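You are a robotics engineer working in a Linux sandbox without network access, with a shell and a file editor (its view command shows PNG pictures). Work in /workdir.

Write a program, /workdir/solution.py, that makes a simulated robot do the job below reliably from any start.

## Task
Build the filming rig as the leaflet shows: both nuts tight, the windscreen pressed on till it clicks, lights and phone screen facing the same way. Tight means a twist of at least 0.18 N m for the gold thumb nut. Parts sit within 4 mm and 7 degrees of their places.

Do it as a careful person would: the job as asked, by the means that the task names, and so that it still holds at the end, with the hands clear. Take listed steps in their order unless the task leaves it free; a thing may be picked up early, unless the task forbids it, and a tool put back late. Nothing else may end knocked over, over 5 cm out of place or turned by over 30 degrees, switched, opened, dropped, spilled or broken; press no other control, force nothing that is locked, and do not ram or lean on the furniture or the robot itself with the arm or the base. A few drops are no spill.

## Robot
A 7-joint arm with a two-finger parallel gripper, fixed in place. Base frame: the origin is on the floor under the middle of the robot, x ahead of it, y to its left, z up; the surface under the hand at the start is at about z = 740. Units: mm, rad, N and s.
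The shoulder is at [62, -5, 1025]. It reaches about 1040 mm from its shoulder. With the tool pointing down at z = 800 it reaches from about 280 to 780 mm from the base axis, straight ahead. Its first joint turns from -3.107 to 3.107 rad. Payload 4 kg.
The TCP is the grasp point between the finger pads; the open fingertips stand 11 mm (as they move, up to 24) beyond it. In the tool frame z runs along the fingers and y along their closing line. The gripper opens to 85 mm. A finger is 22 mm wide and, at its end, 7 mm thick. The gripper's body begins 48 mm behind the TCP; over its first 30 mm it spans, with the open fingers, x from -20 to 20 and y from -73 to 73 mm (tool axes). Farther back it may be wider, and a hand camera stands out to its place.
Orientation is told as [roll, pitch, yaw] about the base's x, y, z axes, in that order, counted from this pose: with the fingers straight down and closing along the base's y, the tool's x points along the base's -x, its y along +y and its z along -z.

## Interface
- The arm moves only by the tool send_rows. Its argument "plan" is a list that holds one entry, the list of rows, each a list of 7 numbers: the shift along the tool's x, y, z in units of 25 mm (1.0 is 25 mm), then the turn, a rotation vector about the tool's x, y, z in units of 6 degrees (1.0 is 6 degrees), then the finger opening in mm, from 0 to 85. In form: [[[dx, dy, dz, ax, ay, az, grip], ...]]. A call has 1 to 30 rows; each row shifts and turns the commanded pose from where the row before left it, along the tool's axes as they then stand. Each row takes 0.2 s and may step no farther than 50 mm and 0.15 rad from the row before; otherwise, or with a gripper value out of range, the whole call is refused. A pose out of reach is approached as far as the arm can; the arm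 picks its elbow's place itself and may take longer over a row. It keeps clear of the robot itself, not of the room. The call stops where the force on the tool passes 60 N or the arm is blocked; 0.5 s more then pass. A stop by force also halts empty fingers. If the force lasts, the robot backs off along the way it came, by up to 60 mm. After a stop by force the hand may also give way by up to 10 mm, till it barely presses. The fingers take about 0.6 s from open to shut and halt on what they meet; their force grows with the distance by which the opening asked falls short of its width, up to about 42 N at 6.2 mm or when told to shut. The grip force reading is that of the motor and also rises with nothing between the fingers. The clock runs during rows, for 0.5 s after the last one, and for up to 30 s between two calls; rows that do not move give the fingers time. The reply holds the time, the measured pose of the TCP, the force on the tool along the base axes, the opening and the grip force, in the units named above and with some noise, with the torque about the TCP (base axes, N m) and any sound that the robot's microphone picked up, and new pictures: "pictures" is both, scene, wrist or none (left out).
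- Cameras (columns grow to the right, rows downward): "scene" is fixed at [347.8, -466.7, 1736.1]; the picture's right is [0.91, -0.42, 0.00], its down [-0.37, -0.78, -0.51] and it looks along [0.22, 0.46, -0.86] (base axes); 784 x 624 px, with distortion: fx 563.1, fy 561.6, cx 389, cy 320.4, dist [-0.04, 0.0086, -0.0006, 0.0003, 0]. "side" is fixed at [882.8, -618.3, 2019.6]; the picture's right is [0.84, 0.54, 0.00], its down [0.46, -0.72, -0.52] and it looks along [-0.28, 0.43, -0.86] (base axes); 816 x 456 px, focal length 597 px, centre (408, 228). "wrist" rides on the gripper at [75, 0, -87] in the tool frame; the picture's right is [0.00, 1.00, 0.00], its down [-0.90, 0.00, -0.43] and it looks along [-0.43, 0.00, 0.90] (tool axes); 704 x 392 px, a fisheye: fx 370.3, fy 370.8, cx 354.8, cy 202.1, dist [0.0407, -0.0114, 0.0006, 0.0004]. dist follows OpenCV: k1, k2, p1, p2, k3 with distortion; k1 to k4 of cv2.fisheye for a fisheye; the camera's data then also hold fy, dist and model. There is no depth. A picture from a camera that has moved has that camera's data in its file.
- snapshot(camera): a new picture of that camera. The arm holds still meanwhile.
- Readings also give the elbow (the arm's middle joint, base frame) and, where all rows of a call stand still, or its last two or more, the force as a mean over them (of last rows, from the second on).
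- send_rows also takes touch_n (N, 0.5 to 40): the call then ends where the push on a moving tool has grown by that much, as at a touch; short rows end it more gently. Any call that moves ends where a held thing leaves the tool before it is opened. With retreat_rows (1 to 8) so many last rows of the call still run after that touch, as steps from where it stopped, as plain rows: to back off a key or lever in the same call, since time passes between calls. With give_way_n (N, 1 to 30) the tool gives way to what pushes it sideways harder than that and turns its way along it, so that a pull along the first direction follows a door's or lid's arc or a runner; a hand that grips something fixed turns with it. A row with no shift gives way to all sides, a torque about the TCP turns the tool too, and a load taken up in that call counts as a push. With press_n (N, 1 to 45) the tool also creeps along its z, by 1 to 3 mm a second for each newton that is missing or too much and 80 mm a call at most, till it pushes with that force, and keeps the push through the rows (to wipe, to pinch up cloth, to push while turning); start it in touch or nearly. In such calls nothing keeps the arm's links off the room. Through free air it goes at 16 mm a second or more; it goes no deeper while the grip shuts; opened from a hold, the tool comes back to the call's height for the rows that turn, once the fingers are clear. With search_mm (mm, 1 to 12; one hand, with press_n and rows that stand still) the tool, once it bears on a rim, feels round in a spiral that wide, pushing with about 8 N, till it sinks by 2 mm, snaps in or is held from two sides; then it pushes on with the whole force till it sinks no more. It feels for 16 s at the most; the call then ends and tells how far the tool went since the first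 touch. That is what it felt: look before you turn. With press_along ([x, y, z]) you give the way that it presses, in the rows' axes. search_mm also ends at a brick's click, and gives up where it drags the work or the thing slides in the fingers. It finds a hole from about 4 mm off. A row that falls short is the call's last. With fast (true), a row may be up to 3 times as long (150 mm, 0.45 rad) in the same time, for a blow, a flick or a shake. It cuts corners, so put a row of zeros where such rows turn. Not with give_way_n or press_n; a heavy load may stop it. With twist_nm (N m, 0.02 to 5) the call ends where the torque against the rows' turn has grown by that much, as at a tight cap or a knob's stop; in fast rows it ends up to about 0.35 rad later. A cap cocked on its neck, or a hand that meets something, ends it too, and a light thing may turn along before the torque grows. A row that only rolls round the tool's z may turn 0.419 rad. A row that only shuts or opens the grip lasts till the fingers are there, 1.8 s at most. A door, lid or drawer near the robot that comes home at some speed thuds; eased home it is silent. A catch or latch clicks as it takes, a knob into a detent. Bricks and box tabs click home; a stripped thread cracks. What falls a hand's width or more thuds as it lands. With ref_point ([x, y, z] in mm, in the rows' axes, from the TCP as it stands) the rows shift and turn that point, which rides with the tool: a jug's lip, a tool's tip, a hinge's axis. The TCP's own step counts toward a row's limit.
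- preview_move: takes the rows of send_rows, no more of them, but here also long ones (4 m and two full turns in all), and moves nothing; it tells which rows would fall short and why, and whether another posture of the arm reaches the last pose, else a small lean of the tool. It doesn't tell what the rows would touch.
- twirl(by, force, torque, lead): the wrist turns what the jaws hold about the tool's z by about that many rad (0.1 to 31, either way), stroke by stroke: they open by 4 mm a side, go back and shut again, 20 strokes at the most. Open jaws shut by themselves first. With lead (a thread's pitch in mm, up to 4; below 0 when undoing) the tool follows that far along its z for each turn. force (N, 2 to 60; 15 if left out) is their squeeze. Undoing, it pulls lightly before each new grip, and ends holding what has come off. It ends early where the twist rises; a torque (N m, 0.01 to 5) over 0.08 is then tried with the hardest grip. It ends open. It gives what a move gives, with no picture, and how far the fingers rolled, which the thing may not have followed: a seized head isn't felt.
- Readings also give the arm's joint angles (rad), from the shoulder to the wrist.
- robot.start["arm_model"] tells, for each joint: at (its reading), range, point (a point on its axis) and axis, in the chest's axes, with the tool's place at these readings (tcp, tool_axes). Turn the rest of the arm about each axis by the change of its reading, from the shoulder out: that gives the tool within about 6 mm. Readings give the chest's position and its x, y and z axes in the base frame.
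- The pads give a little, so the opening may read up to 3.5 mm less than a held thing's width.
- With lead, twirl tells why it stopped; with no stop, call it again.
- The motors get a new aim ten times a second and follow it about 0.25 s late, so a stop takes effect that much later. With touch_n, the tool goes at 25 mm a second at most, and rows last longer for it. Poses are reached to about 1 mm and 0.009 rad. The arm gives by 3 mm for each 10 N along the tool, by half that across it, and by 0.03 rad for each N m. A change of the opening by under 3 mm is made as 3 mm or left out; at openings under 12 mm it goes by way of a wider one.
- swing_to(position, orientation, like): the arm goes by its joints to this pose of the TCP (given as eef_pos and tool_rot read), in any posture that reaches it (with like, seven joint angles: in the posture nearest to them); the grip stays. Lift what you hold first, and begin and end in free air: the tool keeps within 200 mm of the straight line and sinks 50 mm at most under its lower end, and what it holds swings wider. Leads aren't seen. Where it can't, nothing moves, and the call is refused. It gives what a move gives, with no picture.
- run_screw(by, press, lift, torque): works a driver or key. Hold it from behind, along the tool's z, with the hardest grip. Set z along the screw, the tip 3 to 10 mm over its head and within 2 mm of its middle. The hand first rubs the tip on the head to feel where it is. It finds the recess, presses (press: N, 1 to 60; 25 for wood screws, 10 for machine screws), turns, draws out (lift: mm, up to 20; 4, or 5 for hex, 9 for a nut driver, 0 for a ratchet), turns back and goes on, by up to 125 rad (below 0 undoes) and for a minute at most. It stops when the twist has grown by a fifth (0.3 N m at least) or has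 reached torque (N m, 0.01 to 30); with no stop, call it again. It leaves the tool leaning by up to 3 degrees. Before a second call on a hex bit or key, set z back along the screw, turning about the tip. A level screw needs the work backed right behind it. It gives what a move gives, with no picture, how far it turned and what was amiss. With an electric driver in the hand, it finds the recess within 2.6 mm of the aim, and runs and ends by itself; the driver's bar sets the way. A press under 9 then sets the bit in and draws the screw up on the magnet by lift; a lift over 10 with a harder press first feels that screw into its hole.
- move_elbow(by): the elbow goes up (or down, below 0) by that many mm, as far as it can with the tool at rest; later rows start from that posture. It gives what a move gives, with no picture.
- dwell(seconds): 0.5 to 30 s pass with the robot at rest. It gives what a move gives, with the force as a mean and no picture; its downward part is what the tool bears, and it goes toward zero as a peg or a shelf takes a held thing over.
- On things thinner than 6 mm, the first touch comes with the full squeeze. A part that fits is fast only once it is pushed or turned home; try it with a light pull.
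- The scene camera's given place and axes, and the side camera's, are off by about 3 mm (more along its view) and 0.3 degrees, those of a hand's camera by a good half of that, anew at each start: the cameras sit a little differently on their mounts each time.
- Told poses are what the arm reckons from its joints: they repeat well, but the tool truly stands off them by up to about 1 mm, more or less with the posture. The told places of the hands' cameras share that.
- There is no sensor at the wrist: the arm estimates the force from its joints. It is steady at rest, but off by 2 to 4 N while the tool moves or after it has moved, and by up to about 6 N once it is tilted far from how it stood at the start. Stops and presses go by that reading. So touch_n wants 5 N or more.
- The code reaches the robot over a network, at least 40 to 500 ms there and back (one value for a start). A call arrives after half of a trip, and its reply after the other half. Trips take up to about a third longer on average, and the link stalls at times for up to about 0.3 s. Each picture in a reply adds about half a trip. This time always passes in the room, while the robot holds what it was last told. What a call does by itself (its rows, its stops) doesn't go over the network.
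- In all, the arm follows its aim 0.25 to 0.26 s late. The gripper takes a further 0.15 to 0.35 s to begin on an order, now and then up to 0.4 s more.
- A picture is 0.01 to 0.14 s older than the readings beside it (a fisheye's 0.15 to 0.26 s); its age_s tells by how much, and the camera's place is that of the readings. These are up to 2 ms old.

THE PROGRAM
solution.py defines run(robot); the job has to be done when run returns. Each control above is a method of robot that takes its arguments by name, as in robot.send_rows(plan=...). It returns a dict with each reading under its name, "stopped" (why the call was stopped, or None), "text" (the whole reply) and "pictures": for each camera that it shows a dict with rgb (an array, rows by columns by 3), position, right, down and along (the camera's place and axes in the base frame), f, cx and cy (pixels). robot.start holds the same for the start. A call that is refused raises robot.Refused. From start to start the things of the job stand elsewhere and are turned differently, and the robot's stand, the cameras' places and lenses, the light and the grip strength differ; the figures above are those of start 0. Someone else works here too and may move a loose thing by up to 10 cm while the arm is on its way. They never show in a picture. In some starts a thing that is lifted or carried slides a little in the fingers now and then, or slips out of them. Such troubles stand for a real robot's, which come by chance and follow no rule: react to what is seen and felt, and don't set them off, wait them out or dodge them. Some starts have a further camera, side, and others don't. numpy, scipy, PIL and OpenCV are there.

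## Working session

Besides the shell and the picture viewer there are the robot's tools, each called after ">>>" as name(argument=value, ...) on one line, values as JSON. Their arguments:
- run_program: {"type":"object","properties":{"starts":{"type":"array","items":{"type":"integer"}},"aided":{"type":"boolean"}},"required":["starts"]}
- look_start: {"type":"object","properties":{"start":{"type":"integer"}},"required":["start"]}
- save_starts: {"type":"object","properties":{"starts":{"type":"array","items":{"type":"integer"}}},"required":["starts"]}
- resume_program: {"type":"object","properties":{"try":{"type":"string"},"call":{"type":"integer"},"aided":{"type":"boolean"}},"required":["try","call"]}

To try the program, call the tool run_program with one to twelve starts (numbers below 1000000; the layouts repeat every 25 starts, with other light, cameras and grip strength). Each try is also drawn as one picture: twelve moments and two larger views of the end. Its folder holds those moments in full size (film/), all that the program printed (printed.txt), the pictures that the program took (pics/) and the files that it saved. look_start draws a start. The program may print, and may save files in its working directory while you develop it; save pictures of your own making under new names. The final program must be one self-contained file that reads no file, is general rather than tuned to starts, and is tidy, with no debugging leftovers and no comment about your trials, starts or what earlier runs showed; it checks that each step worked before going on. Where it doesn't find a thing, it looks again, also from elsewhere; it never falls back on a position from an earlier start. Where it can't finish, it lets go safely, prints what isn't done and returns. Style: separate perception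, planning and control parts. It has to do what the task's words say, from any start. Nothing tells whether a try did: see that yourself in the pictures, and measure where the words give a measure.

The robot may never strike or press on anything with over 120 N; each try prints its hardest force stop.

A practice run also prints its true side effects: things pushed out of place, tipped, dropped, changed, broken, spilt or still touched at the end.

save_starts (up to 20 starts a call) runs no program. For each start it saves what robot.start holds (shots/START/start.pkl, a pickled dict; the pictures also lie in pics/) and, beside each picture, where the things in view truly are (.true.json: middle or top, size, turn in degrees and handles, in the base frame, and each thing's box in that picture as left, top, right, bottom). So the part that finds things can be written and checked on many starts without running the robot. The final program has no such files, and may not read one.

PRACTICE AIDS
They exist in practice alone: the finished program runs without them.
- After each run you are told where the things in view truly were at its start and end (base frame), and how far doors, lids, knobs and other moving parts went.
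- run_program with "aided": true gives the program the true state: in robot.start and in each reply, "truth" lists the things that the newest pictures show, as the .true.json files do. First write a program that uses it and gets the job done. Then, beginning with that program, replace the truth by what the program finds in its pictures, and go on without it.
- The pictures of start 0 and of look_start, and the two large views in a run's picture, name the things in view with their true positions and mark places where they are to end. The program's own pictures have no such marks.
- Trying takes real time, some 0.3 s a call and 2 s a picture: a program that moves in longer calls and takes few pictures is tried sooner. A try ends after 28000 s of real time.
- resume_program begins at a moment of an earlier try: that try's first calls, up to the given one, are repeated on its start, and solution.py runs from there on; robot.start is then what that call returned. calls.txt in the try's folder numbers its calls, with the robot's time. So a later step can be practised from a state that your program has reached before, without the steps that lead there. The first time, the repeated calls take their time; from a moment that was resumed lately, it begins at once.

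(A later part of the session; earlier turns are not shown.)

```bash
cd /workdir && cat src/45_world.py src/47_closeup.py src/50_kinematics.py src/55_space.py
```

```text
# =====================================================================================
# Perception: the picture of the whole table
# =====================================================================================

LARGE_KINDS = (BAR, PEG_BLOCK, SLOTTED_BLOCK, BASE, LEAFLET)
WANTED = (BAR, PEG_BLOCK, SLOTTED_BLOCK, BASE, RING_LIGHT, POP_SHIELD, PHONE, FILTER, MICROPHONE,
          CRADLE, MOUNT, WINDSCREEN, NUT, NUT, LEAFLET, BATTERY, FILL_LIGHT)
CONVINCING = 0.38


def is_stored(thing):
    """Whether a part stands in one of the blocks."""
    return (not thing.seat and any(kind is thing.kind for kind, _, _ in STORES)
            and tilt_of(thing.frame) < 0.3 and thing.frame[2, 3] > TABLE_Z + 3)


def search_lying(kind, plane, others, allowed):
    """The best fit of a thing on the table; a small one may also lean on something."""
    fit = search(kind, plane, others, allowed)
    if rating(fit) < 0.45 and kind not in LARGE_KINDS:
        leaning = search(kind, plane, others, allowed, leaning=True)
        fit = leaning if rating(leaning) > 1.15 * rating(fit) else fit
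    return fit


class World:
    """The table and the things that have been found on it."""

    def __init__(self, table=None, things=()):
        self.table, self.things = table, list(things)

    def copy(self):
        return World(self.table, [replace(thing) for thing in self.things])

    def with_moved(self, thing, frame):
        """A copy in which the thing stands at this frame, and the thing's counterpart in it."""
        world = self.copy()
        twin = world.things[self.things.index(thing)]
        world.move(twin, frame)
        return world, twin

    def loose(self, kind):
        return [thing for thing in self.all(kind) if not thing.seat]

    def open_seats(self):
        return [seat for seat in SEATS if not any(thing.seat is seat for thing in self.things)]

    def all(self, kind):
        return [thing for thing in self.things if thing.kind is kind]

    def the(self, kind):
        return self.all(kind)[0]

    def missing(self):
        return [kind for i, kind in enumerate(WANTED) if WANTED[:i + 1].count(kind) > len(self.all(kind))]

    def solids(self, *left_out):
        return Solids.union([thing.solids for thing in self.things if thing not in left_out])

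    def riders(self, thing):
        """What goes along when this thing is moved."""
        direct = [t for t in self.things if (t.seat.host is thing.kind if t.seat else
                                             is_stored(t) and any(s[:2] == (t.kind, thing.kind) for s in STORES))]
        return direct + [t for rider in direct for t in self.riders(rider)]

    def move(self, thing, frame):
        change = frame @ inv(thing.frame)
        for t in (thing, *self.riders(thing)):
            t.frame = change @ t.frame

    def strike_off(self, thing):
        gone = (thing, *self.riders(thing))
        self.things = [t for t in self.things if t not in gone]

    def inset(self, places):
        """How far these places lie within the table's edges."""
        local = (places[..., :2] - self.table[:2, 3]) @ self.table[:2, :2]
        return (TABLE.size[:2] / 2 - np.abs(local)).min(-1)

    def find_table(self, views, bearing):
        guess = SHOULDER + 600 * heading(bearing)
        plane = Field(views, guess - 1150, guess + 1150, 8, Solids())
        fit = search(TABLE, plane, Solids(), lambda places: norm(places - guess[:2]) < 400)
        if rating(fit) > 0.25:
            away = (fit.frame[:3, 3] - SHOULDER) @ fit.frame[:3, 1] > 0
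            self.table = fit.frame if away else fit.frame @ HALF_TURN

    def find_missing(self, views, kinds=WANTED, convincing=CONVINCING):
        """Searches the whole table for what has not been found yet."""
        corners, fields = apply(self.table, TABLE.skin), {}
        for kind in [kind for kind in self.missing() if kind in kinds]:
            others = self.solids()
            fit = search_stores(kind, {thing.kind: thing.frame for thing in self.things}, views, others)
            if rating(fit) < 0.8 * convincing:
                cell, border = (4, 200) if kind in LARGE_KINDS else (2.5, 50)
                if cell not in fields:
                    fields[cell] = Field(views, corners.min(0) - border, corners.max(0) + border, cell, others)
                fit = search_lying(kind, fields[cell], others, lambda places: self.inset(places) > 0)
                if rating(fit) < convincing:
                    continue
            self.things.append(Thing(kind, fit.frame))

# =====================================================================================
# Perception: following things from close by
# =====================================================================================

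RESTING = springs((5, 5, 0.6), (0.002, 0.002, 0.1))
STANDING = springs((5, 5, 0.6), (0.005, 0.005, 0.03))
SEATED = springs((0.8, 0.8, 4), (0.03, 0.03, 0.03))
HELD = springs((0.4, 0.15, 0.05), (0.002, 0.005, 0.004))
SLIPPING = springs((4, 0.2, 4), (0.01, 0.2, 0.01))
ABSENT, PRESENT = 0.17, 0.27


def visible_share(thing, views, others):
    """How much of a thing the best of the views shows."""
    points = apply(thing.frame, thing.kind.skin[::max(1, len(thing.kind.skin) // 40)])
    others = others.near(thing.middle, thing.kind.radius + 150)
    return max(view.shows(points, others).mean() for view in views)


def refit(world, thing, views):
    """A new fit of a thing that should be about where it was."""
    stiffness = STANDING if thing.seat or is_stored(thing) else RESTING
    others = world.solids(thing)
    fit = examine(thing.kind, thing.frame, views, others, stiffness, (7, 4, 2.5, 2))
    if rating(fit) < 0.6:
        fit = polished(thing.kind, fit, views, others, stiffness, 2.5)
    return fit


def search_near(world, kind, place, views, *left_out, radius=140):
    """Searches round a place for a thing that has been moved or has fallen."""
    others, reach = world.solids(*left_out), radius + kind.radius + 15
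    plane = Field(views, place - reach, place + reach, 4 if kind in LARGE_KINDS else 2, others)

    def allowed(places):
        return (norm(places - place[:2]) < radius) & (world.inset(places) > 0)

    return search_lying(kind, plane, others, allowed)


def find_again(world, thing, views, doubt=0.5):
    """Refits a thing; if that rates below `doubt`, it is also searched for round its place."""
    fit = refit(world, thing, views)
    if rating(fit) < doubt and not thing.seat and not is_stored(thing):
        elsewhere = search_near(world, thing.kind, thing.middle, views, thing, *world.riders(thing))
        if rating(elsewhere) > max(1.15 * rating(fit), CONVINCING):
            return replace(elsewhere, frame=min(thing.kind.alike(elsewhere.frame),
                                                key=lambda frame: angle_between(frame, thing.frame)))
    return fit


def displacement(thing, frame):
    """How far, at the most, a thing's surface is from where it would be at this frame."""
    points = thing.kind.skin * (1 if thing.kind.turns else Z)
    return norm(apply(frame, points) - apply(thing.frame, points)).max()


def note_changes(world, views, *left_out):
    """Checks all that the views show well and takes note of what has been moved.
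    Gives the things that were found elsewhere, and those that were not found."""
    moved, gone = [], []
    for thing in world.things:
        near = [view for view in views if norm(view.eye - thing.middle) < 600]
        if thing.seat or thing in left_out or not near or visible_share(thing, near, world.solids(thing)) < 0.7:
            continue
        fit = find_again(world, thing, near, ABSENT)
        if rating(fit) < ABSENT:
            gone.append(thing)
        elif rating(fit) > CONVINCING and displacement(thing, fit.frame) > 8:
            world.move(thing, fit.frame)
            moved.append(thing)
    return moved, gone


def fit_load(kind, in_hand, view):
    """Where a held part sits in the tool frame, and whether it has slipped from where it sat."""
    views, grip_point = [view.from_hand()], apply(inv(in_hand), 10 * Z)

    def fitted(start, stiffness, reaches):
        return fit_pose(kind.shape, start, views, stiffness, reaches, middle=grip_point)

    firm = fitted(in_hand, HELD, (5, 3, 2, 2))
    if firm.score > 0.6:
        return firm, False
    down = -view.tool[2, :3] * (1, 0, 1)
    starts = [shifted(turned_about(in_hand, angle * DEG * Y, 10 * Z), slide * down)
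              for angle in (0, 6, -6, 13, -13, 22, -22) for slide in (0, 4, 8)]
    loose = max((fitted(start, SLIPPING, (9, 6, 4, 2.5, 2)) for start in starts), key=lambda fit: fit.score)
    slipped = loose.score > 1.3 * firm.score + 0.08
    return (loose if slipped else firm), slipped

# =====================================================================================
# Planning: the arm's postures
# =====================================================================================

UPPER_ARM, FOREARM, WRIST_TO_TCP = 420.8, 314.3, 309.5
JOINT_LOW = np.array([-2.95, -2.1, -2.95, 0.33, -2.9, 0.12, -2.85])
JOINT_HIGH = np.array([2.95, 2.1, 2.95, 2.47, 2.9, 1.97, 2.85])
FINGERS_DOWN = np.diag([-1.0, 1.0, -1.0])


def tool_of(joints):
    """Where the tool stands at these joint angles."""
    q = joints
    upper = turn(q[0] * Z) @ turn(q[1] * Y)
    fore = upper @ turn(-q[2] * Z) @ turn(q[3] * Y)
    hand = fore @ turn(-q[4] * Z) @ turn(q[5] * Y) @ turn((math.pi - q[6]) * Z)
    return pose(SHOULDER + UPPER_ARM * upper[:, 2] + FOREARM * fore[:, 2] + WRIST_TO_TCP * hand[:, 2], hand)


def posture(tool):
    """The joint angles, with the elbow up and the wrist bent down, that give this tool pose; None if out of reach."""
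    x, y, z = tool[:3, 3] - WRIST_TO_TCP * tool[:3, 2] - SHOULDER
    bend = (x * x + y * y + z * z - UPPER_ARM ** 2 - FOREARM ** 2) / (2 * UPPER_ARM * FOREARM)
    if not math.cos(JOINT_HIGH[3]) < bend < math.cos(JOINT_LOW[3]) or math.hypot(x, y) < 130:
        return None
    q1, q4 = math.atan2(y, x), math.acos(bend)
    q2 = math.atan2(math.hypot(x, y), z) - math.atan2(FOREARM * math.sin(q4), UPPER_ARM + FOREARM * bend)
    m = turn(-(q2 + q4) * Y) @ turn(-q1 * Z) @ tool[:3, :3]
    q = np.array([q1, q2, 0, q4, -math.atan2(m[1, 2], m[0, 2]), math.acos(min(m[2, 2], 1)), math.atan2(m[2, 1], m[2, 0])])
    return q if ((q > JOINT_LOW) & (q < JOINT_HIGH)).all() else None


def strain_of(joints):
    """Grows as the joints near the ends of their ranges, and as the wrist straightens or bends outward."""
    slack = np.minimum(joints - JOINT_LOW, JOINT_HIGH - joints) / np.array([1, 1, 1, 0.4, 1.2, 0.45, 1.2])
    return float(np.maximum(1 - slack, 0) ** 2 @ (1, 1, 1, 1, 1, 2.5, 1) + 2 * max(abs(joints[4]) - 1.4, 0))


def strain_along(*tools):
    """The greatest strain on the way through these tool poses; infinite if the arm cannot go that way."""
    chain = []
    for tool in tools:
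        joints = posture(tool)
        if joints is None or (chain and np.abs(joints - chain[-1]).max() > 1.0):
            return math.inf
        chain.append(joints)
    return max(map(strain_of, chain))


def blend(a, b, share):
    """The pose that lies this share of the way from a to b."""
    rotvec = rotvec_of(b[:3, :3] @ a[:3, :3].T)
    return pose(a[:3, 3] + share * (b[:3, 3] - a[:3, 3]), turn(share * rotvec) @ a[:3, :3])


def camera_stand(eye, bearing, lean):
    """The tool pose that puts the hand camera at the eye, leaning from straight down toward the bearing."""
    along = heading(bearing) * math.sin(lean) - Z * math.cos(lean)
    right = heading(bearing - math.pi / 2)
    return pose(eye, np.array([right, np.cross(along, right), along]).T) @ inv(CAMERA_MOUNT)

# =====================================================================================
# Planning: free space and routes
# =====================================================================================

@dataclass
class Body:
    """Points on something that moves, each with the distance that it has to keep; balls enclose groups of them."""
    points: np.ndarray
    keep: np.ndarray
    ball: np.ndarray       # of each point
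    centres: np.ndarray
    radii: np.ndarray

    @staticmethod
    def of(points, keep):
        ball = np.unique(np.rint(points / 42), axis=0, return_inverse=True)[1].ravel()
        centres = np.array([points[ball == i].mean(0) for i in range(ball.max() + 1)])
        radii = np.zeros(len(centres))
        np.maximum.at(radii, ball, norm(points - centres[ball]) + keep)
        return Body(points, keep, ball, centres, radii)

    def moved(self, frame):
        return replace(self, points=apply(frame, self.points), centres=apply(frame, self.centres))

    def __add__(self, other):
        other = replace(other, ball=other.ball + len(self.radii))
        return Body(*(np.concatenate(pair) for pair in zip(vars(self).values(), vars(other).values())))


@functools.lru_cache(maxsize=None)
def hand_body(opening):
    """The hand in the tool frame; the farther behind the fingertips, the more distance it keeps."""
    fingers, layers = finger_shape(opening), []
    for shape, step in ((fingers, 5), (fingers, 10), (wrist_shape(), 17)):
        points = shape.skin(step)[0]
        layers.append(points[(tip_reach(opening) - points[:, 2] < 37.5) == (step == 5)])
    points = np.vstack(layers)
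    return Body.of(points, np.interp(tip_reach(opening) - points[:, 2], (0, 10, 40, 100, 200), (1, 1, 3, 8, 15)))


@functools.lru_cache(maxsize=None)
def part_body(kind):
    return Body.of(kind.skin, np.ones(len(kind.skin)))


def laden_body(opening, kind, in_hand):
    return hand_body(round(opening)) + part_body(kind).moved(in_hand)


class Space:
    """Tells how freely the hand and its load stand among the things, the table, the walls and the robot."""
    AMPLE = 30.0

    def __init__(self, world, *left_out):
        self.table, self.solids = world.table, world.solids(*left_out)
        reach = (np.abs(self.solids.rot) @ self.solids.half[..., None])[..., 0]
        self.low, self.high = self.solids.centre - reach, self.solids.centre + reach

    def headroom(self, points):
        """How far the points are from the table, the walls round it and the robot's stand."""
        local = (points - self.table[:3, 3]) @ self.table[:3, :3]
        beyond = np.maximum(np.abs(local[:, 0]) - TABLE.size[0] / 2, local[:, 1] - TABLE.size[1] / 2)
        column = np.maximum(np.hypot(*(points[:, :2] - SHOULDER[:2]).T) - 95, points[:, 2] - SHOULDER[2] - 200)
        return np.minimum(np.minimum(points[:, 2] - TABLE_Z, 35 - beyond), column)

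    def clearance(self, body, *tools, enough=0.0, ample=AMPLE):
        """The least room to spare at these tool poses, up to ample; the search ends once it is less than enough.
        The table, the walls and the stand count only where they are too near."""
        least = ample
        for tool in tools:
            centres = apply(tool, body.centres)
            close = (self.headroom(centres) < body.radii)[body.ball]
            overstep = (self.headroom(apply(tool, body.points[close])) - body.keep[close]).min(initial=0)
            least = min(least, overstep) if overstep < 0 else least
            reach = (body.radii + max(least, 0))[:, None]
            near = ((self.low < (centres + reach).max(0)) & (self.high > (centres - reach).min(0))).all(1)
            if least >= enough and near.any():
                pairs = self.solids[near].distances(centres) < reach
                close, solids = pairs.any(1)[body.ball], self.solids[near][pairs.any(0)]
                if len(solids):
                    least = min(least, (solids.distances(apply(tool, body.points[close])) - body.keep[close, None]).min())
            if least < enough:
                break
        return least

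    def line_is_free(self, body, start, end):
        """Whether the straight way keeps clear of everything, or at least no tighter than its ends."""
        need = min(self.clearance(body, start, end, enough=-np.inf, ample=3) - 0.5, 2)
        length = max(norm(end[:3, 3] - start[:3, 3]), 200 * angle_between(start, end), 1)
        tools = [blend(start, end, share) for share in spread(0, 1, 8 / length)]
        return self.clearance(body, *tools, enough=need, ample=3) >= need

    def along_swing(self, body, start, end):
        tools = swing_path(start, end)
        lowest = min((body.points @ tool[2, :3]).min() + tool[2, 3] for tool in tools)
        return min(lowest - TABLE_Z, self.clearance(body, *tools))

    def may_swing(self, body, start, end):
        """Whether a swing by the joints keeps clear of everything and does not sag."""
        heights = [tool[2, 3] for tool in swing_path(start, end)]
        return min(heights) > min(heights[0], heights[-1]) - 40 and self.along_swing(body, start, end) > 6


def swing_path(start, end):
    count = 2 + int(np.abs(end - start) @ (600, 500, 300, 400, 200, 350, 150) / 35)
    return [tool_of(joints) for joints in np.linspace(start, end, count)]


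def raised(tool, z):
    """The pose at height z over the tool's; drawn toward a middling distance, or turned, as far as the joints demand."""
    out = (tool[:3, 3] - WRIST_TO_TCP * tool[:3, 2] - SHOULDER) * (1, 1, 0)
    changes = sorted(itertools.product(range(0, 260, 15), (0, 0.3, -0.3, 0.7, -0.7)), key=lambda c: c[0] + 200 * abs(c[1]))
    poses = (shifted(turned_about(tool, yaw * Z, tool[:3, 3]),
                     max(z - tool[2, 3], 0) * Z + drawn * unit(out) * np.sign(400 - norm(out))) for drawn, yaw in changes)
    return next((high for high in poses if posture(high) is not None), None)


def climb(space, body, low, high):
    """Poses from low to high: straight if that is free, else by way of a step back or aside."""
    if norm(high[:3, 3] - low[:3, 3]) < 1:
        return [low]
    if space.line_is_free(body, low, high):
        return [low, high]
    ways = [-low[:3, 2], unit(low[:3, 2] * (-1, -1, 0))] + [heading(a) for a in spread(0, 2 * math.pi, 0.8)]
    for far, way in itertools.product((40, 90, 150), ways):
        via = shifted(low, far * way)
        for path in ([low, via, high], [low, via, shifted(via, max(high[2, 3] - via[2, 3], 0) * Z), high]):
            if strain_along(*path[1:]) < math.inf and all(space.line_is_free(body, *leg) for leg in zip(path, path[1:])):
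                return path
    return None


def plan_route(space, body, tool, goal):
    """A way to the goal: poses to rise through, two postures to swing between, poses to sink through; or None."""
    close = norm(goal[:3, 3] - tool[:3, 3]) < 150 and angle_between(tool, goal) < 0.4
    if close and space.line_is_free(body, tool, goal):
        return [goal], None, []
    for spare, rise in itertools.product((22, 8), range(0, 400, 30)):
        z = max(tool[2, 3], goal[2, 3]) + rise
        first, last = raised(tool, z), raised(goal, z)
        if first is None or last is None or space.along_swing(body, posture(first), posture(last)) < spare:
            continue
        up, down = climb(space, body, tool, first), climb(space, body, goal, last)
        if up and down:
            return up[1:], (posture(first), posture(last)), down[-2::-1]
    return None


def survey_stands(bearing, again=False):
    """Tool poses from which the hand camera, taken together, sees all of a table that lies toward the bearing."""
    arcs = (((310, 1160, 22, (-55, -25, 0, 25, 55)), (690, 1170, -8, (45, 15, -15, -45))) if again else
            ((380, 1170, 5, (45, 15, -15, -45)), (615, 1220, 2, (-33, 0, 33))))
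    tools = [camera_stand(SHOULDER * (1, 1, 0) + far * heading(bearing + a * DEG) + z * Z, bearing + a * DEG, lean * DEG)
             for far, z, lean, angles in arcs for a in angles]
    return [tool for tool in tools if posture(tool) is not None]


def stands_over(space, place):
    """Tool poses to both sides of a place and well above it, from which the hand camera looks at it."""
    bearing = bearing_of(place - SHOULDER)
    for side in (1, -1):
        aside = place + 85 * side * heading(bearing + math.pi / 2)
        tools = (camera_stand(aside + up * (Z - math.tan(lean * DEG) * heading(bearing)), bearing, lean * DEG)
                 for up in (290, 360, 430) for lean in (-10, 5, -25, 20, 35))
        yield from itertools.islice((t for t in tools if posture(t) is not None
                                     and space.clearance(hand_body(WIDEST), t) > 25), 1)


def vantages(space, body, tool, thing, others):
    """Poses a little above and beside the tool's from which the camera sees the thing, best first."""
    points = apply(thing.frame, thing.kind.skin[::max(1, len(thing.kind.skin) // 40)])
    sideways = unit(tool[:3, 1] * (1, 1, 0))
    found = []
    for far, up, side in itertools.product((70, 45, 20), (40, 75, 15), (1, -1)):
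        stand = shifted(tool, up * Z + far * side * sideways)
        if (len(found) < 4 and strain_along(stand, tool) < math.inf and space.clearance(body, stand) > 10
                and space.line_is_free(body, stand, tool)):
            hidden = others.crossed(apply(stand, CAMERA_MOUNT[:3, 3]), points).any(1).mean()
            found.append((hidden + 0.03 * len(found), stand))
    return [stand for _, stand in sorted(found, key=lambda pair: pair[0])]
```

```bash
cd /workdir && cat src/60_grasps.py src/65_steps.py
```

```text
# =====================================================================================
# Planning: how to take a part and bring it to its place
# =====================================================================================

STAND_OFF, LIFT, HOVER = 50.0, 28.0, 12.0


@dataclass
class Grasp:
    hand: np.ndarray       # the tool's pose in the part's frame
    width: float
    opening: float         # of the fingers on the way in
    lean: float            # the part rolls by this angle as the fingers shut
    cost: float

    @property
    def release(self):
        return min(self.width + 8, WIDEST)

    def tool_at(self, kind, frame):
        """The tool's pose to take a part that lies at this frame."""
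        tool = frame @ self.hand
        if not self.lean:
            return tool
        rolled = turned_about(frame, self.lean * tool[:3, 0], apply(frame, kind.middle))
        sunk = apply(frame, kind.skin)[:, 2].min() - apply(rolled, kind.skin)[:, 2].min()
        return shifted(rolled, sunk * Z) @ self.hand


@dataclass
class Target:
    frame: np.ndarray      # the part's pose at the end
    seat: Seat = None      # without one, the part is only set on the table, to be taken anew
    cost: float = 0.0      # of all that remains to be done with it

    @property
    def drop(self):
        """The length of the last, straight way down."""
        return HOVER + (self.seat.entry if self.seat else 10)


@dataclass
class Transfer:
    grasp: Grasp
    target: Target
    cost: float


def backed(tool, distance):
    return shifted(tool, -distance * tool[:3, 2])


def grasp_choices(thing):
    """All ways to take a thing from above; each is a list of grasps that differ in depth and opening."""
    rot = thing.frame[:3, :3]
    level = math.atan2(-rot[2, 0], rot[2, 1])
    for hold in thing.kind.holds:
        axes = [heading(level + a * DEG) for a in range(0, 180, 15)] if hold.axis is None else [hold.axis]
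        leans = (0,) if hold.axis is None or is_stored(thing) else (0, 6 * DEG, -6 * DEG, 12 * DEG, -12 * DEG)
        openings = sorted({min(hold.width + extra, WIDEST) for extra in (16, 8)}, reverse=True)
        for axis, angle in itertools.product(axes, np.arange(-180, 180, 7.5) * DEG):
            approach = turn(angle * axis) @ (-Z if abs(axis[2]) < 0.5 else X)
            if abs(rot[2] @ axis) > 0.33 or rot[2] @ approach > -0.45:
                continue
            for side, lean in itertools.product((1, -1), leans):
                hand = pose(hold.spot, np.array([np.cross(side * axis, approach), side * axis, approach]).T)
                cost = hold.cost + 0.8 * math.acos(min(-rot[2] @ approach, 1)) ** 2 + (1 + 8 * abs(lean)) * (lean != 0)
                cost += 3 * sum(angle_between(hand, failed) < 0.35 for failed in thing.failed)
                yield [Grasp(backed(hand, tip_reach(hold.width) - depth), hold.width, opening, lean,
                             cost + 0.15 * i + 0.3 * j)
                       for j, opening in enumerate(openings) for i, depth in enumerate(hold.depths)]


def crowding(clearance):
    return 2.0 * max(0.0, 1 - clearance / 10) ** 2 if clearance >= 0 else math.inf


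def room_cost(space, grasp, opening, tool):
    """The cost of coming in or leaving with the fingers this far open, and of having them shut there."""
    shut, wide = hand_body(round(grasp.width)), hand_body(round(opening))
    if space.clearance(shut, tool, ample=0) < 0 or space.clearance(wide, tool, ample=0) < 0:
        return math.inf
    return crowding(space.clearance(wide, *(backed(tool, d) for d in (8, 20, 35, STAND_OFF)), ample=10))


def lift_cost(space, kind, grasp, tool, lift):
    """The cost of getting away with the load: straight up, or out from under something."""
    laden = laden_body(grasp.width, kind, inv(grasp.hand))
    lifted = shifted(tool, lift * Z)
    if space.clearance(hand_body(round(grasp.width)), shifted(tool, lift / 2 * Z), ample=0) < 0:
        return math.inf
    for cost, way in ((0, Z), (1, unit(tool[:3, 2] * (-1, -1, 0)))):
        if space.clearance(laden, *(shifted(lifted, d * way) for d in range(0, 100, 18)), enough=1, ample=1) >= 1:
            return cost
    return math.inf


def reaching_cost(grasp, target, bound=math.inf):
    """The target's own cost and that of the arm's posture there; infinite if it passes the bound."""
    tool = target.frame @ grasp.hand
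    tilt = tilt_of(tool, -Z)
    cost = target.cost + 1.6 * tilt ** 2
    if tilt > (3 if target.seat and target.seat.kind is NUT else 62) * DEG or cost >= bound:
        return math.inf
    return cost + strain_along(shifted(tool, target.drop * Z), tool, backed(tool, STAND_OFF))


def placing_cost(space, kind, grasp, target):
    tool = target.frame @ grasp.hand
    cost = room_cost(space, grasp, grasp.release, tool)
    return cost if cost < math.inf and lift_cost(space, kind, grasp, tool, target.drop) == 0 else math.inf


def best_target(space, kind, grasp, targets):
    """Where a part that is already held can go most easily; None if to none of the targets."""
    best, bound = None, math.inf
    for cost, target in sorted(((reaching_cost(grasp, t), t) for t in targets), key=lambda pair: pair[0]):
        cost += placing_cost(space, kind, grasp, target) if cost < bound else 0
        if cost < bound:
            best, bound = target, cost
    return best


class TransferPlanner:
    """Finds the grasp that suits both where a thing lies and where it is to go."""

    def __init__(self, world, thing):
        self.thing, self.kind = thing, thing.kind
        self.space = Space(world, thing)
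        self.picks, self.pick_costs = [], {}
        for grasps in grasp_choices(thing):
            tool = grasps[0].tool_at(thing.kind, thing.frame)
            strain = strain_along(backed(tool, STAND_OFF), tool, shifted(tool, LIFT * Z))
            if strain < math.inf:
                self.picks.append((grasps[0].cost + 0.5 * strain, tool, grasps))
        self.picks.sort(key=lambda pick: pick[0])

    def pick_cost(self, grasp):
        if id(grasp) not in self.pick_costs:
            tool = grasp.tool_at(self.kind, self.thing.frame)
            cost = room_cost(self.space, grasp, grasp.opening, tool)
            if cost < math.inf:
                fingers = apply(grasp.hand, hand_body(round(grasp.opening)).points)
                fingers = fingers[(np.abs(fingers - self.kind.middle) < self.kind.size / 2 + 2).all(1)]
                fits = self.kind.shape.solids.distances(fingers).min(initial=1) >= 1
                cost += lift_cost(self.space, self.kind, grasp, tool, LIFT) if fits else math.inf
            self.pick_costs[id(grasp)] = cost
        return self.pick_costs[id(grasp)]

    def best(self, targets, bound=math.inf):
        """The cheapest transfer to one of the targets, if there is one that costs less than the bound."""
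        best, slack = None, 0.1
        for base_cost, pick_tool, grasps in self.picks if targets else []:
            if base_cost + min(target.cost for target in targets) + slack >= bound:
                break
            places = []
            for target in targets:
                cost = base_cost + 0.05 * angle_between(pick_tool, target.frame @ grasps[0].hand)
                places.append((cost + reaching_cost(grasps[0], target, bound - slack - cost), target))
            for (cost, target), grasp in itertools.product(sorted(places, key=lambda p: p[0]), grasps):
                cost += grasp.cost - grasps[0].cost
                if cost + slack < bound and cost + self.pick_cost(grasp) < bound:
                    cost += self.pick_cost(grasp) + placing_cost(self.space, self.kind, grasp, target)
                    if cost < bound:
                        best, bound = Transfer(grasp, target, cost), cost
                    slack += 0.03 * (best is not None)
        return best

# =====================================================================================
# Planning: the steps of the build
# =====================================================================================

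REGRASP, FAILED = 3.5, 100.0
DRAG_LEVER, DRAG_GRIP = 100.0, 72.0


def seat_targets(world, seat):
    """The poses, all equally right, that the part may have in its seat."""
    return [Target(frame, seat) for frame in seat.kind.alike(world.the(seat.host).frame @ pose(seat.place))]


def seat_room(world, seat):
    """How far a part, in its seat and on the way down to it, stays from all that is not part of the rig.
    For a nut, the hand that turns it counts too."""
    space = Space(world, *(t for t in world.things if t.seat or t.kind in (BASE, seat.kind)))
    frames = [target.frame for target in seat_targets(world, seat)]
    if seat.kind is NUT:
        return space.clearance(hand_body(42), *(frame @ pose(26 * Z, FINGERS_DOWN) for frame in frames))
    return space.clearance(part_body(seat.kind), *(shifted(frames[0], up * Z) for up in range(0, 70, 14)))


def free_places(world, thing, count=3):
    """Roomy places on the table, within easy reach and away from where the bar will be."""
    places = np.array([SHOULDER * (1, 1, 0) + far * heading(a) + TABLE_Z * Z
                       for far in range(320, 650, 25) for a in spread(-2, 2, 0.06)])
    places = places[world.inset(places) > 45 + thing.kind.radius]
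    solids = Solids.union([world.solids(thing), BAR.shape.solids.moved(world.the(BASE).frame)])
    room = np.min([solids.distances(places + z * Z).min(1) for z in (10, 70, 130)], axis=0) - thing.kind.radius
    worth = np.where(room > 8, np.minimum(room, 90) - 0.15 * np.abs(norm(places[:, :2] - SHOULDER[:2]) - 470), -np.inf)
    found = []
    while len(found) < count and np.isfinite(worth.max(initial=-np.inf)):
        found.append(places[worth.argmax()])
        worth[norm(places - found[-1]) < 110] = -np.inf
    return found


def resting_poses(kind, down, place):
    return [kind.resting(down, place, yaw) for yaw in spread(0, 2 * math.pi, math.pi / 4)]


def relays(world, thing, frames, onward, bound):
    """Those of the poses on the table from which the thing can go on to one of the onward targets."""
    found = []
    for frame in frames:
        second = TransferPlanner(*world.with_moved(thing, frame)).best(onward, bound - REGRASP)
        if second:
            rolls = [0] if thing.kind.turns or tilt_of(frame) < 0.1 else spread(0, 2 * math.pi, math.pi / 6)
            found += [Target(frame @ pose(rot=turn(a * Z)), cost=second.cost + REGRASP) for a in rolls]
            bound = min(bound, second.cost + REGRASP + 2)
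    return found


def plan_transfer(world, thing, seat=None):
    """The next transfer that brings a thing toward its seat, or (without one) toward standing at a free place.
    Where that takes more than one grasp, the thing is first stood up or laid down handier."""
    kind, planner = thing.kind, TransferPlanner(world, thing)
    onward = seat_targets(world, seat) if seat else []
    best = planner.best(onward)
    if is_stored(thing) or (best and best.cost < REGRASP + 1.5):
        return best
    places = free_places(world, thing)
    for rank, place in enumerate(places if kind.stands else []):
        frames = resting_poses(kind, kind.downs[0], place)
        standing = (relays(world, thing, frames, onward[:kind.turns or 12], FAILED) if seat
                    else [Target(frame, cost=REGRASP) for frame in frames])
        onward += [replace(target, cost=target.cost + 0.2 * rank) for target in standing]
    best = planner.best(onward)
    lying = sorted(kind.downs[kind.stands:], key=lambda down: thing.frame[2, :3] @ unit(down))
    for down, place in itertools.product(lying, places):
        bound = best.cost if best else FAILED
        if bound < 2 * REGRASP + 3:
            break
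        better = planner.best(relays(world, thing, resting_poses(kind, down, place), onward, bound), bound)
        if better or best:
            return better or best
    return best


def plan_parking(world, thing, grasp):
    """Where a held part can be set down: best standing at a free place, else lying, else where it came from."""
    kind = thing.kind
    targets = [Target(thing.frame, cost=0 if is_stored(thing) else 5)]
    for place, down in itertools.product(free_places(world, thing), kind.downs):
        upright = kind.stands and down is kind.downs[0]
        targets += [Target(frame, cost=0 if upright else 3) for some in resting_poses(kind, down, place)
                    for frame in (kind.alike(some) if not kind.turns else [some])]
    return best_target(Space(world, thing), kind, grasp, targets)


def plan_step(world, seat):
    """The loose thing that gets into the seat most easily, and its next transfer; (None, None) if none does."""
    plans = [(thing, plan_transfer(world, thing, seat)) for thing in world.loose(seat.kind)]
    return min((p for p in plans if p[1]), key=lambda p: p[1].cost, default=(None, None))


def rehearse(world, base_frame, bound=math.inf):
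    """What each step of the build would cost with the base at this pose, and which things lie awkwardly for it.
    Ends early once the sum passes the bound."""
    trial, costs, awkward = world.with_moved(world.the(BASE), base_frame)[0], [], []
    for seat in trial.open_seats():
        targets, spare = seat_targets(trial, seat), trial.loose(seat.kind)
        cost, thing = 2 * crowding(seat_room(trial, seat) / 1.5 - 2), spare[0]
        if cost < FAILED:
            limit = FAILED if is_stored(thing) or seat.kind is BAR else REGRASP + 2
            plans = [(TransferPlanner(trial, thing).best(targets, limit), thing) for thing in spare]
            plan, thing = min(plans, key=lambda pair: pair[0].cost if pair[0] else FAILED)
            if not plan and limit < FAILED:
                awkward.append(world.things[trial.things.index(thing)])
                frames = (frame for place in free_places(trial, thing, 2)
                          for frame in resting_poses(thing.kind, thing.kind.downs[0], place)[::3])
                plan = next((relay for frame in frames for relay in relays(trial, thing, [frame], targets, 10)), None)
                cost += 2
            cost += plan.cost if plan else FAILED
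        costs.append(min(cost, FAILED))
        thing.frame, thing.seat = targets[0].frame, seat
        if sum(costs) > bound:
            break
    return costs, awkward


@dataclass
class Drag:
    """The base is drawn along by one post: it slides lengthwise, and turns about its other end."""
    side: int
    angle: float
    slide: float

    def base_at(self, frame, share=1.0):
        pivot = apply(frame, -self.side * DRAG_LEVER * X)
        return turned_about(frame @ pose(share * self.slide * X), share * self.angle * Z, pivot)

    def tools(self, frame, yaw):
        hand = pose((self.side * POST_X, 0, DRAG_GRIP), turn(yaw * Z) @ FINGERS_DOWN)
        return [self.base_at(frame, share) @ hand for share in np.linspace(0, 1, 7)]


def drag_path(world, drag):
    """The tool's poses for a drag, or None if the base or the hand has no room for it."""
    base = world.the(BASE)
    space = Space(world, base)
    frames = [drag.base_at(base.frame, share) for share in (0.3, 0.6, 1, 1.1)]
    if space.clearance(part_body(BASE).moved(pose(3 * Z)), *frames) < 4:
        return None
    paths = [drag.tools(base.frame, yaw) for yaw in (0, math.pi)]
    paths = [path for path in paths if strain_along(*path) < math.inf and space.clearance(hand_body(40), *path) > 4]
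    return min(paths, key=lambda path: strain_along(*path), default=None)


def rig_has_room(world, base_frame):
    trial = world.with_moved(world.the(BASE), base_frame)[0]
    for seat in trial.open_seats():
        if seat_room(trial, seat) < 4:
            return False
        thing = trial.loose(seat.kind)[0]
        thing.frame, thing.seat = seat_targets(trial, seat)[0].frame, seat
    return True


def plan_site(world, first_frame):
    """Chooses which way the rig faces and whether the base is first drawn a little aside, staying near its first pose.
    Gives the turn of the base's frame for that facing, the drag or None, and the things that will lie awkwardly."""
    now = world.the(BASE).frame
    drags = [Drag(side, angle * DEG, slide) for side in (1, -1) for angle in (0, 10, -10, 17, -17, 24, -24)
             for slide in (0, 15, -15, 28, -28, 40, -40) if angle or slide]
    best, bound, workable = None, math.inf, 0
    for drag in [None] + sorted(drags, key=lambda drag: 4 * abs(drag.angle) + 0.03 * abs(drag.slide)):
        frame = drag.base_at(now) if drag else now
        if drag and (norm(frame[:3, 3] - first_frame[:3, 3]) > 44 or abs(frame[:3, 0] @ first_frame[:3, 1]) > 0.42):
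            continue
        for facing in (np.eye(4), HALF_TURN):
            if not drag or (rig_has_room(world, frame @ facing) and drag_path(world, drag)):
                costs, awkward = rehearse(world, frame @ facing, bound)
                if sum(costs) + 3 * bool(drag) < bound:
                    best, bound = (facing, drag, awkward), sum(costs) + 3 * bool(drag)
                workable += 1 if bound < FAILED else 0.2
        if bound < 28 or workable >= 5:
            break
    return best
```

```bash
cd /workdir && cat src/70_arm.py src/75_worker.py
```

```text
# =====================================================================================
# Control: moving the arm and the fingers
# =====================================================================================

ROW_SECONDS, ROW_SHIFT, ROW_TURN, MOST_ROWS = 0.2, 25.0, 6 * DEG, 30


def paced(path, speed):
    """A pose for each row along a path, starting and ending gently."""
    legs = [max(norm(b[:3, 3] - a[:3, 3]), 340 * angle_between(a, b), 1e-6) for a, b in zip(path, path[1:])]
    count = math.ceil(1.5 * sum(legs) / (speed * ROW_SECONDS))
    time = np.arange(1, count + 1) / count
    stations = np.interp(time ** 2 * (3 - 2 * time) * sum(legs), np.cumsum([0, *legs]), np.arange(len(path)))
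    return [blend(path[i], path[i + 1], s - i) for s, i in zip(stations, np.minimum(stations.astype(int), len(legs) - 1))]


class Arm:
    """Sends moves to the robot; keeps its latest readings and the pose that it aims at."""

    def __init__(self, robot):
        self.robot = robot
        self.bias = np.zeros(3)
        self.asked = WIDEST
        self.sounds = []
        self.note(robot.start)

    def note(self, reply, aim=None):
        """Takes over a reply's readings; tool poses are kept in line with the hand camera's told place."""
        self.reply = reply
        self.joints = np.array(reply['joint angles'], float)
        self.opening = float(reply['grip_width'])
        self.force = np.array(reply.get('mean force', reply['ft_force']), float)
        self.sounds += [line for line in reply['text'].splitlines() if line.startswith('heard')]
        picture = (reply.get('pictures') or {}).get('wrist')
        if picture:
            self.tool = camera_frame(picture) @ inv(CAMERA_MOUNT)
            self.bias += (self.tool[:3, 3] - reply['eef_pos'] - self.bias) * (0.1 if self.bias.any() else 1)
        else:
            rot = Rotation.from_euler('xyz', reply['tool_rot']).as_matrix() @ FINGERS_DOWN
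            self.tool = pose(self.bias + reply['eef_pos'], rot)
        self.aim = self.tool if aim is None or reply['stopped'] else aim
        return not reply['stopped']

    def heard(self, *sounds):
        return any(sound in line for line in self.sounds for sound in sounds)

    def stopped_by(self, cause):
        return cause in (self.reply['stopped'] or '')

    def follow(self, poses, **options):
        """Sends one row for each pose; tells whether the rows ran to their end."""
        for i in range(0, len(poses), MOST_ROWS):
            some = poses[i:i + MOST_ROWS]
            steps = [inv(a) @ b for a, b in zip([self.aim, *some], some)]
            rows = np.array([[*(s[:3, 3] / ROW_SHIFT), *(rotvec_of(s[:3, :3]) / ROW_TURN), self.asked] for s in steps])
            if not self.note(self.robot.send_rows(plan=[rows.round(6).tolist()], **options), some[-1]):
                return False
        return True

    def move(self, *goals, speed=230, settle=0, **options):
        """Goes in straight lines through the goals, easing in and out of each."""
        poses = [p for leg in zip((self.aim, *goals), goals) for p in paced(leg, speed)]
        return self.follow(poses + poses[-1:] * settle, **options)

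    def glide(self, path, speed=230):
        """Goes along a path without halting at its poses."""
        return self.follow(paced([self.aim, *path], speed))

    def move_by(self, shift, **options):
        return self.move(shifted(self.aim, shift), **options)

    def rest(self, rows, **options):
        return self.follow([self.aim] * rows, **options)

    def swing(self, start, end, is_clear=None):
        """Goes from one posture to another: by the joints where that is clear and allowed, else by rows the same way."""
        hops = math.ceil(np.abs((end - start) / (1.1, 1, 1, 1, 1.4, 0.9, 2.2)).max() + 1e-6)
        stops = np.linspace(start, end, hops + 1)
        for before, stop in zip(stops, stops[1:]):
            tool, arrived = tool_of(stop), None
            if not is_clear or is_clear(self.joints, stop):
                angles = Rotation.from_matrix(tool[:3, :3] @ FINGERS_DOWN).as_euler('xyz')
                with contextlib.suppress(self.robot.Refused):
                    arrived = self.note(self.robot.swing_to(position=(tool[:3, 3] - self.bias).tolist(),
                                                            orientation=angles.tolist(), like=stop.tolist()), tool)
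            if not (self.glide(swing_path(before, stop)[1:]) if arrived is None else arrived):
                return False
        return True

    def lower(self, depth, touch=8):
        """Goes straight down until the tool meets something, by this depth at the most."""
        count = math.ceil(depth / 2.5)
        return not self.follow([shifted(self.aim, -depth * (i + 1) / count * Z) for i in range(count)], touch_n=touch)

    def push(self, force, idle, floor):
        """Pushes down with this force over the idle reading, but not below the floor; then eases off.
        Gives the force that was felt."""
        felt = 0.0
        for _ in range(14):
            if felt > force - 2 or self.tool[2, 3] < floor:
                break
            self.move_by(-min(0.45 * (force - felt), 8) * Z, speed=30, settle=2)
            felt = self.force[2] - idle[2]
        self.move_by(max(self.tool[2, 3] - self.aim[2, 3] - 0.5, 0) * Z, speed=40)
        return felt

    def twirl(self, **options):
        self.note(self.robot.twirl(**options))
        self.asked = min(self.opening, WIDEST)

    def grip(self, opening):
        self.asked = float(np.clip(opening, 0, WIDEST))
        self.rest(2)
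        return self.opening

    def picture(self):
        """A picture of the hand camera, taken once the arm has come to rest in free air."""
        self.rest(2, pictures='wrist')
        if norm(self.tool[:3, 3] - self.aim[:3, 3]) > 1.5 or angle_between(self.tool, self.aim) > 0.015:
            self.aim = self.tool
        return self.reply['pictures']['wrist']

# =====================================================================================
# Control: looking, carrying, taking and setting down
# =====================================================================================

class Setback(Exception):
    """A step did not work; it may be tried again."""


@dataclass
class Load:
    thing: Thing           # keeps the pose at which it was taken
    taken: Grasp
    in_hand: np.ndarray    # the part's pose in the tool frame

    @property
    def grasp(self):
        return replace(self.taken, hand=inv(self.in_hand))


class Worker:
    """The arm with its camera, what it knows of the table, and what it holds."""

    def __init__(self, robot):
        self.arm, self.world = Arm(robot), World()
        scene = View(robot.start['pictures']['scene'])
        self.bearing = bearing_of(scene.on_level(scene.middle[None], TABLE_Z)[0] - SHOULDER)
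        self.mount_error = np.eye(4)
        self.load = None
        self.lost = []     # things that are not where they were last known to be

    def look(self):
        picture = self.arm.picture()
        self.check_hold()
        held = self.load and self.load.thing.kind.shape.solids.moved(self.load.in_hand)
        view = View(picture, self.arm.tool, self.arm.opening, held)
        view.correct(self.mount_error)
        return view

    def look_from(self, stands):
        views = []
        for stand in stands:
            self.travel(stand)
            views.append(self.look())
        return views

    def body(self):
        if self.load:
            return laden_body(self.arm.opening, self.load.thing.kind, self.load.in_hand)
        return hand_body(round(min(self.arm.opening, WIDEST)))

    def travel(self, goal):
        """Takes the hand and its load through free space to the goal."""
        arm, space, body = self.arm, Space(self.world), self.body()
        route = plan_route(space, body, arm.aim, goal)
        if route is None:
            raise Setback('there is no free way')
        up, postures, down = route
        arrived = (arm.move(*up) and (not postures or arm.swing(*postures, functools.partial(space.may_swing, body)))
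                   and arm.move(*down))
        self.check_hold()
        if not arrived:
            raise Setback('the arm was stopped on its way')

    def check_hold(self):
        if self.load and self.arm.stopped_by('left the tool'):
            self.arm.rest(4)
        if self.load and self.arm.opening < 0.9 * self.load.taken.width - 1.5 - 8 * (self.load.thing.kind is WINDSCREEN):
            self.lost.append(Thing(self.load.thing.kind, self.arm.tool @ self.load.in_hand))
            self.load = None
            raise Setback(f'the {self.lost[-1].kind.name} slipped out of the fingers')

    def lose(self, thing):
        self.world.strike_off(thing)
        self.lost.append(thing)
        raise Setback(f'the {thing.kind.name} is not where it should be')

    def first_survey(self):
        """Looks over the whole table, learns how the hand camera sits, and finds the things."""
        views = [self.look()]
        for again in (False, True):
            openings = itertools.chain((60, 30), itertools.repeat(WIDEST))
            for stand, opening in zip(survey_stands(self.bearing, again), openings):
                if self.arm.swing(self.arm.joints, posture(stand)):
                    if opening != self.arm.asked:
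                        self.arm.grip(opening)
                    views.append(self.look())
            self.mount_error = calibrate(views)
            self.world = World()
            self.world.find_table(views, self.bearing)
            if self.world.table is not None:
                self.world.find_missing(views, (BAR, PEG_BLOCK, SLOTTED_BLOCK))
                self.mount_error = calibrate(views, self.world.things)
                self.world.find_missing(views)
            if not self.world.missing():
                return
        if self.world.table is None:
            raise Setback('the table was not found')

    def find_lost(self):
        """Looks for what is missing: first round the place where it was lost, then all over the table."""
        world = self.world
        if world.missing():
            self.arm.grip(WIDEST)
        while self.lost:
            thing = self.lost.pop()
            place = np.append(thing.middle[:2], TABLE_Z)
            views = self.look_from(stands_over(Space(world), place))
            fit = search_near(world, thing.kind, place, views, radius=200) if views else Fit(thing.frame)
            if rating(fit) > CONVINCING:
                world.things.append(Thing(thing.kind, fit.frame))
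                note_changes(world, views)
        views = []
        for again in (False, True):
            if world.missing():
                views += self.look_from(survey_stands(self.bearing, again))
                for thing in note_changes(world, views)[1]:
                    if thing.kind is not BASE:
                        world.strike_off(thing)
                world.find_missing(views, convincing=PRESENT if again else CONVINCING)

    def approach(self, thing, ready):
        """Comes up to a thing, looking at it from the side and from the ready pose.
        Tells whether it, and all round it, still stood as expected."""
        world, views = self.world, []
        for stand in vantages(Space(world), self.body(), ready, thing, world.solids(thing))[:1] + [ready]:
            views += self.look_from([stand])
            if len(views) > 1 and any(thing in some for some in note_changes(world, views[-1:])):
                return False
            fit = find_again(world, thing, views)
            if rating(fit) < PRESENT:
                self.lose(thing)
            moved = displacement(thing, fit.frame) > 6
            world.move(thing, fit.frame)
            if moved or (len(views) == 1 and note_changes(world, views, thing)[0]):
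                return False
        return True

    def close_on(self, thing, tool, width):
        """Moves the open fingers in and shuts them on a thing of this width."""
        arm, ready, opening = self.arm, self.arm.aim, self.arm.asked
        if not arm.move(backed(tool, STAND_OFF - 8), tool, speed=60, touch_n=14):
            arm.move(ready, speed=100)
            raise Setback(f'the fingers met something at the {thing.kind.name}')
        soft = thing.kind is WINDSCREEN
        if not -3.6 - 8 * soft < arm.grip(width - 14 if soft else 0) - width < 3:
            arm.grip(opening)
            arm.move(ready, speed=100)
            raise Setback(f'the fingers missed the {thing.kind.name}')

    def take(self, thing, grasp):
        """Takes a thing up; gives False if things have been moved, so that the transfer must be planned anew."""
        self.arm.grip(grasp.opening)
        try:
            if not self.approach(thing, backed(grasp.tool_at(thing.kind, thing.frame), STAND_OFF)):
                return False
            tool = grasp.tool_at(thing.kind, thing.frame)
            self.close_on(thing, tool, grasp.width)
        except Setback:
            thing.failed += (grasp.hand,)
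            raise
        self.world.strike_off(thing)
        self.load = Load(thing, grasp, inv(self.arm.tool) @ tool @ inv(grasp.hand))
        self.load.in_hand[1, 3] = inv(grasp.hand)[1, 3]
        self.look()
        self.arm.move_by(LIFT * Z, speed=50)
        self.check_hold()
        return True

    def look_at_load(self):
        """Gives a new view and the held part's pose in the tool frame; a slip is taken note of."""
        view = self.look()
        fit, slipped = fit_load(self.load.thing.kind, self.load.in_hand, view)
        if slipped:
            self.load.in_hand = fit.frame
        return view, fit.frame

    def let_go(self, frame, seat=None):
        """Opens the fingers, leaving the part at this frame, and draws back."""
        thing = Thing(self.load.thing.kind, frame, seat)
        self.arm.grip(self.load.taken.release)
        self.load = None
        self.world.things.append(thing)
        self.arm.move(backed(self.arm.tool, STAND_OFF), speed=100)
        return thing

    def lay_down(self, target):
        """Sets the held part on the table, at the target if that can still be reached."""
        arm, load = self.arm, self.load
        for _ in range(3):
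            if not target or not best_target(Space(self.world), load.thing.kind, load.grasp, [target]):
                target = plan_parking(self.world, load.thing, load.grasp)
            if not target:
                break
            self.travel(shifted(target.frame @ inv(load.in_hand), target.drop * Z))
            view, in_hand = self.look_at_load()
            home = target.frame @ inv(in_hand)
            if not note_changes(self.world, [view])[0] and angle_between(home, arm.aim) < 0.1:
                arm.move(shifted(home, 8 * Z), speed=60)
                arm.lower(8.5)
                self.let_go(target.frame)
                return
        raise Setback(f'there is no place for the {load.thing.kind.name}')

    def drag_base(self, drag):
        """Draws the base a little aside by one of its posts, and finds it again."""
        arm, base = self.arm, self.world.the(BASE)
        path = [inv(base.frame) @ tool for tool in drag_path(self.world, drag)]
        arm.grip(40)
        if not self.approach(base, backed(base.frame @ path[0], STAND_OFF)):
            return
        path = [base.frame @ hand for hand in path]
        self.close_on(base, path[0], 20)
        arm.glide([shifted(tool, 2.5 * Z) for tool in path] + path[-1:], speed=30)
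        arm.grip(40)
        arm.move_by(STAND_OFF * Z)
        self.world.move(base, drag.base_at(base.frame))
        fit = find_again(self.world, base, self.look_from(stands_over(Space(self.world), base.frame[:3, 3])), 1)
        self.world.move(base, fit.frame)
```

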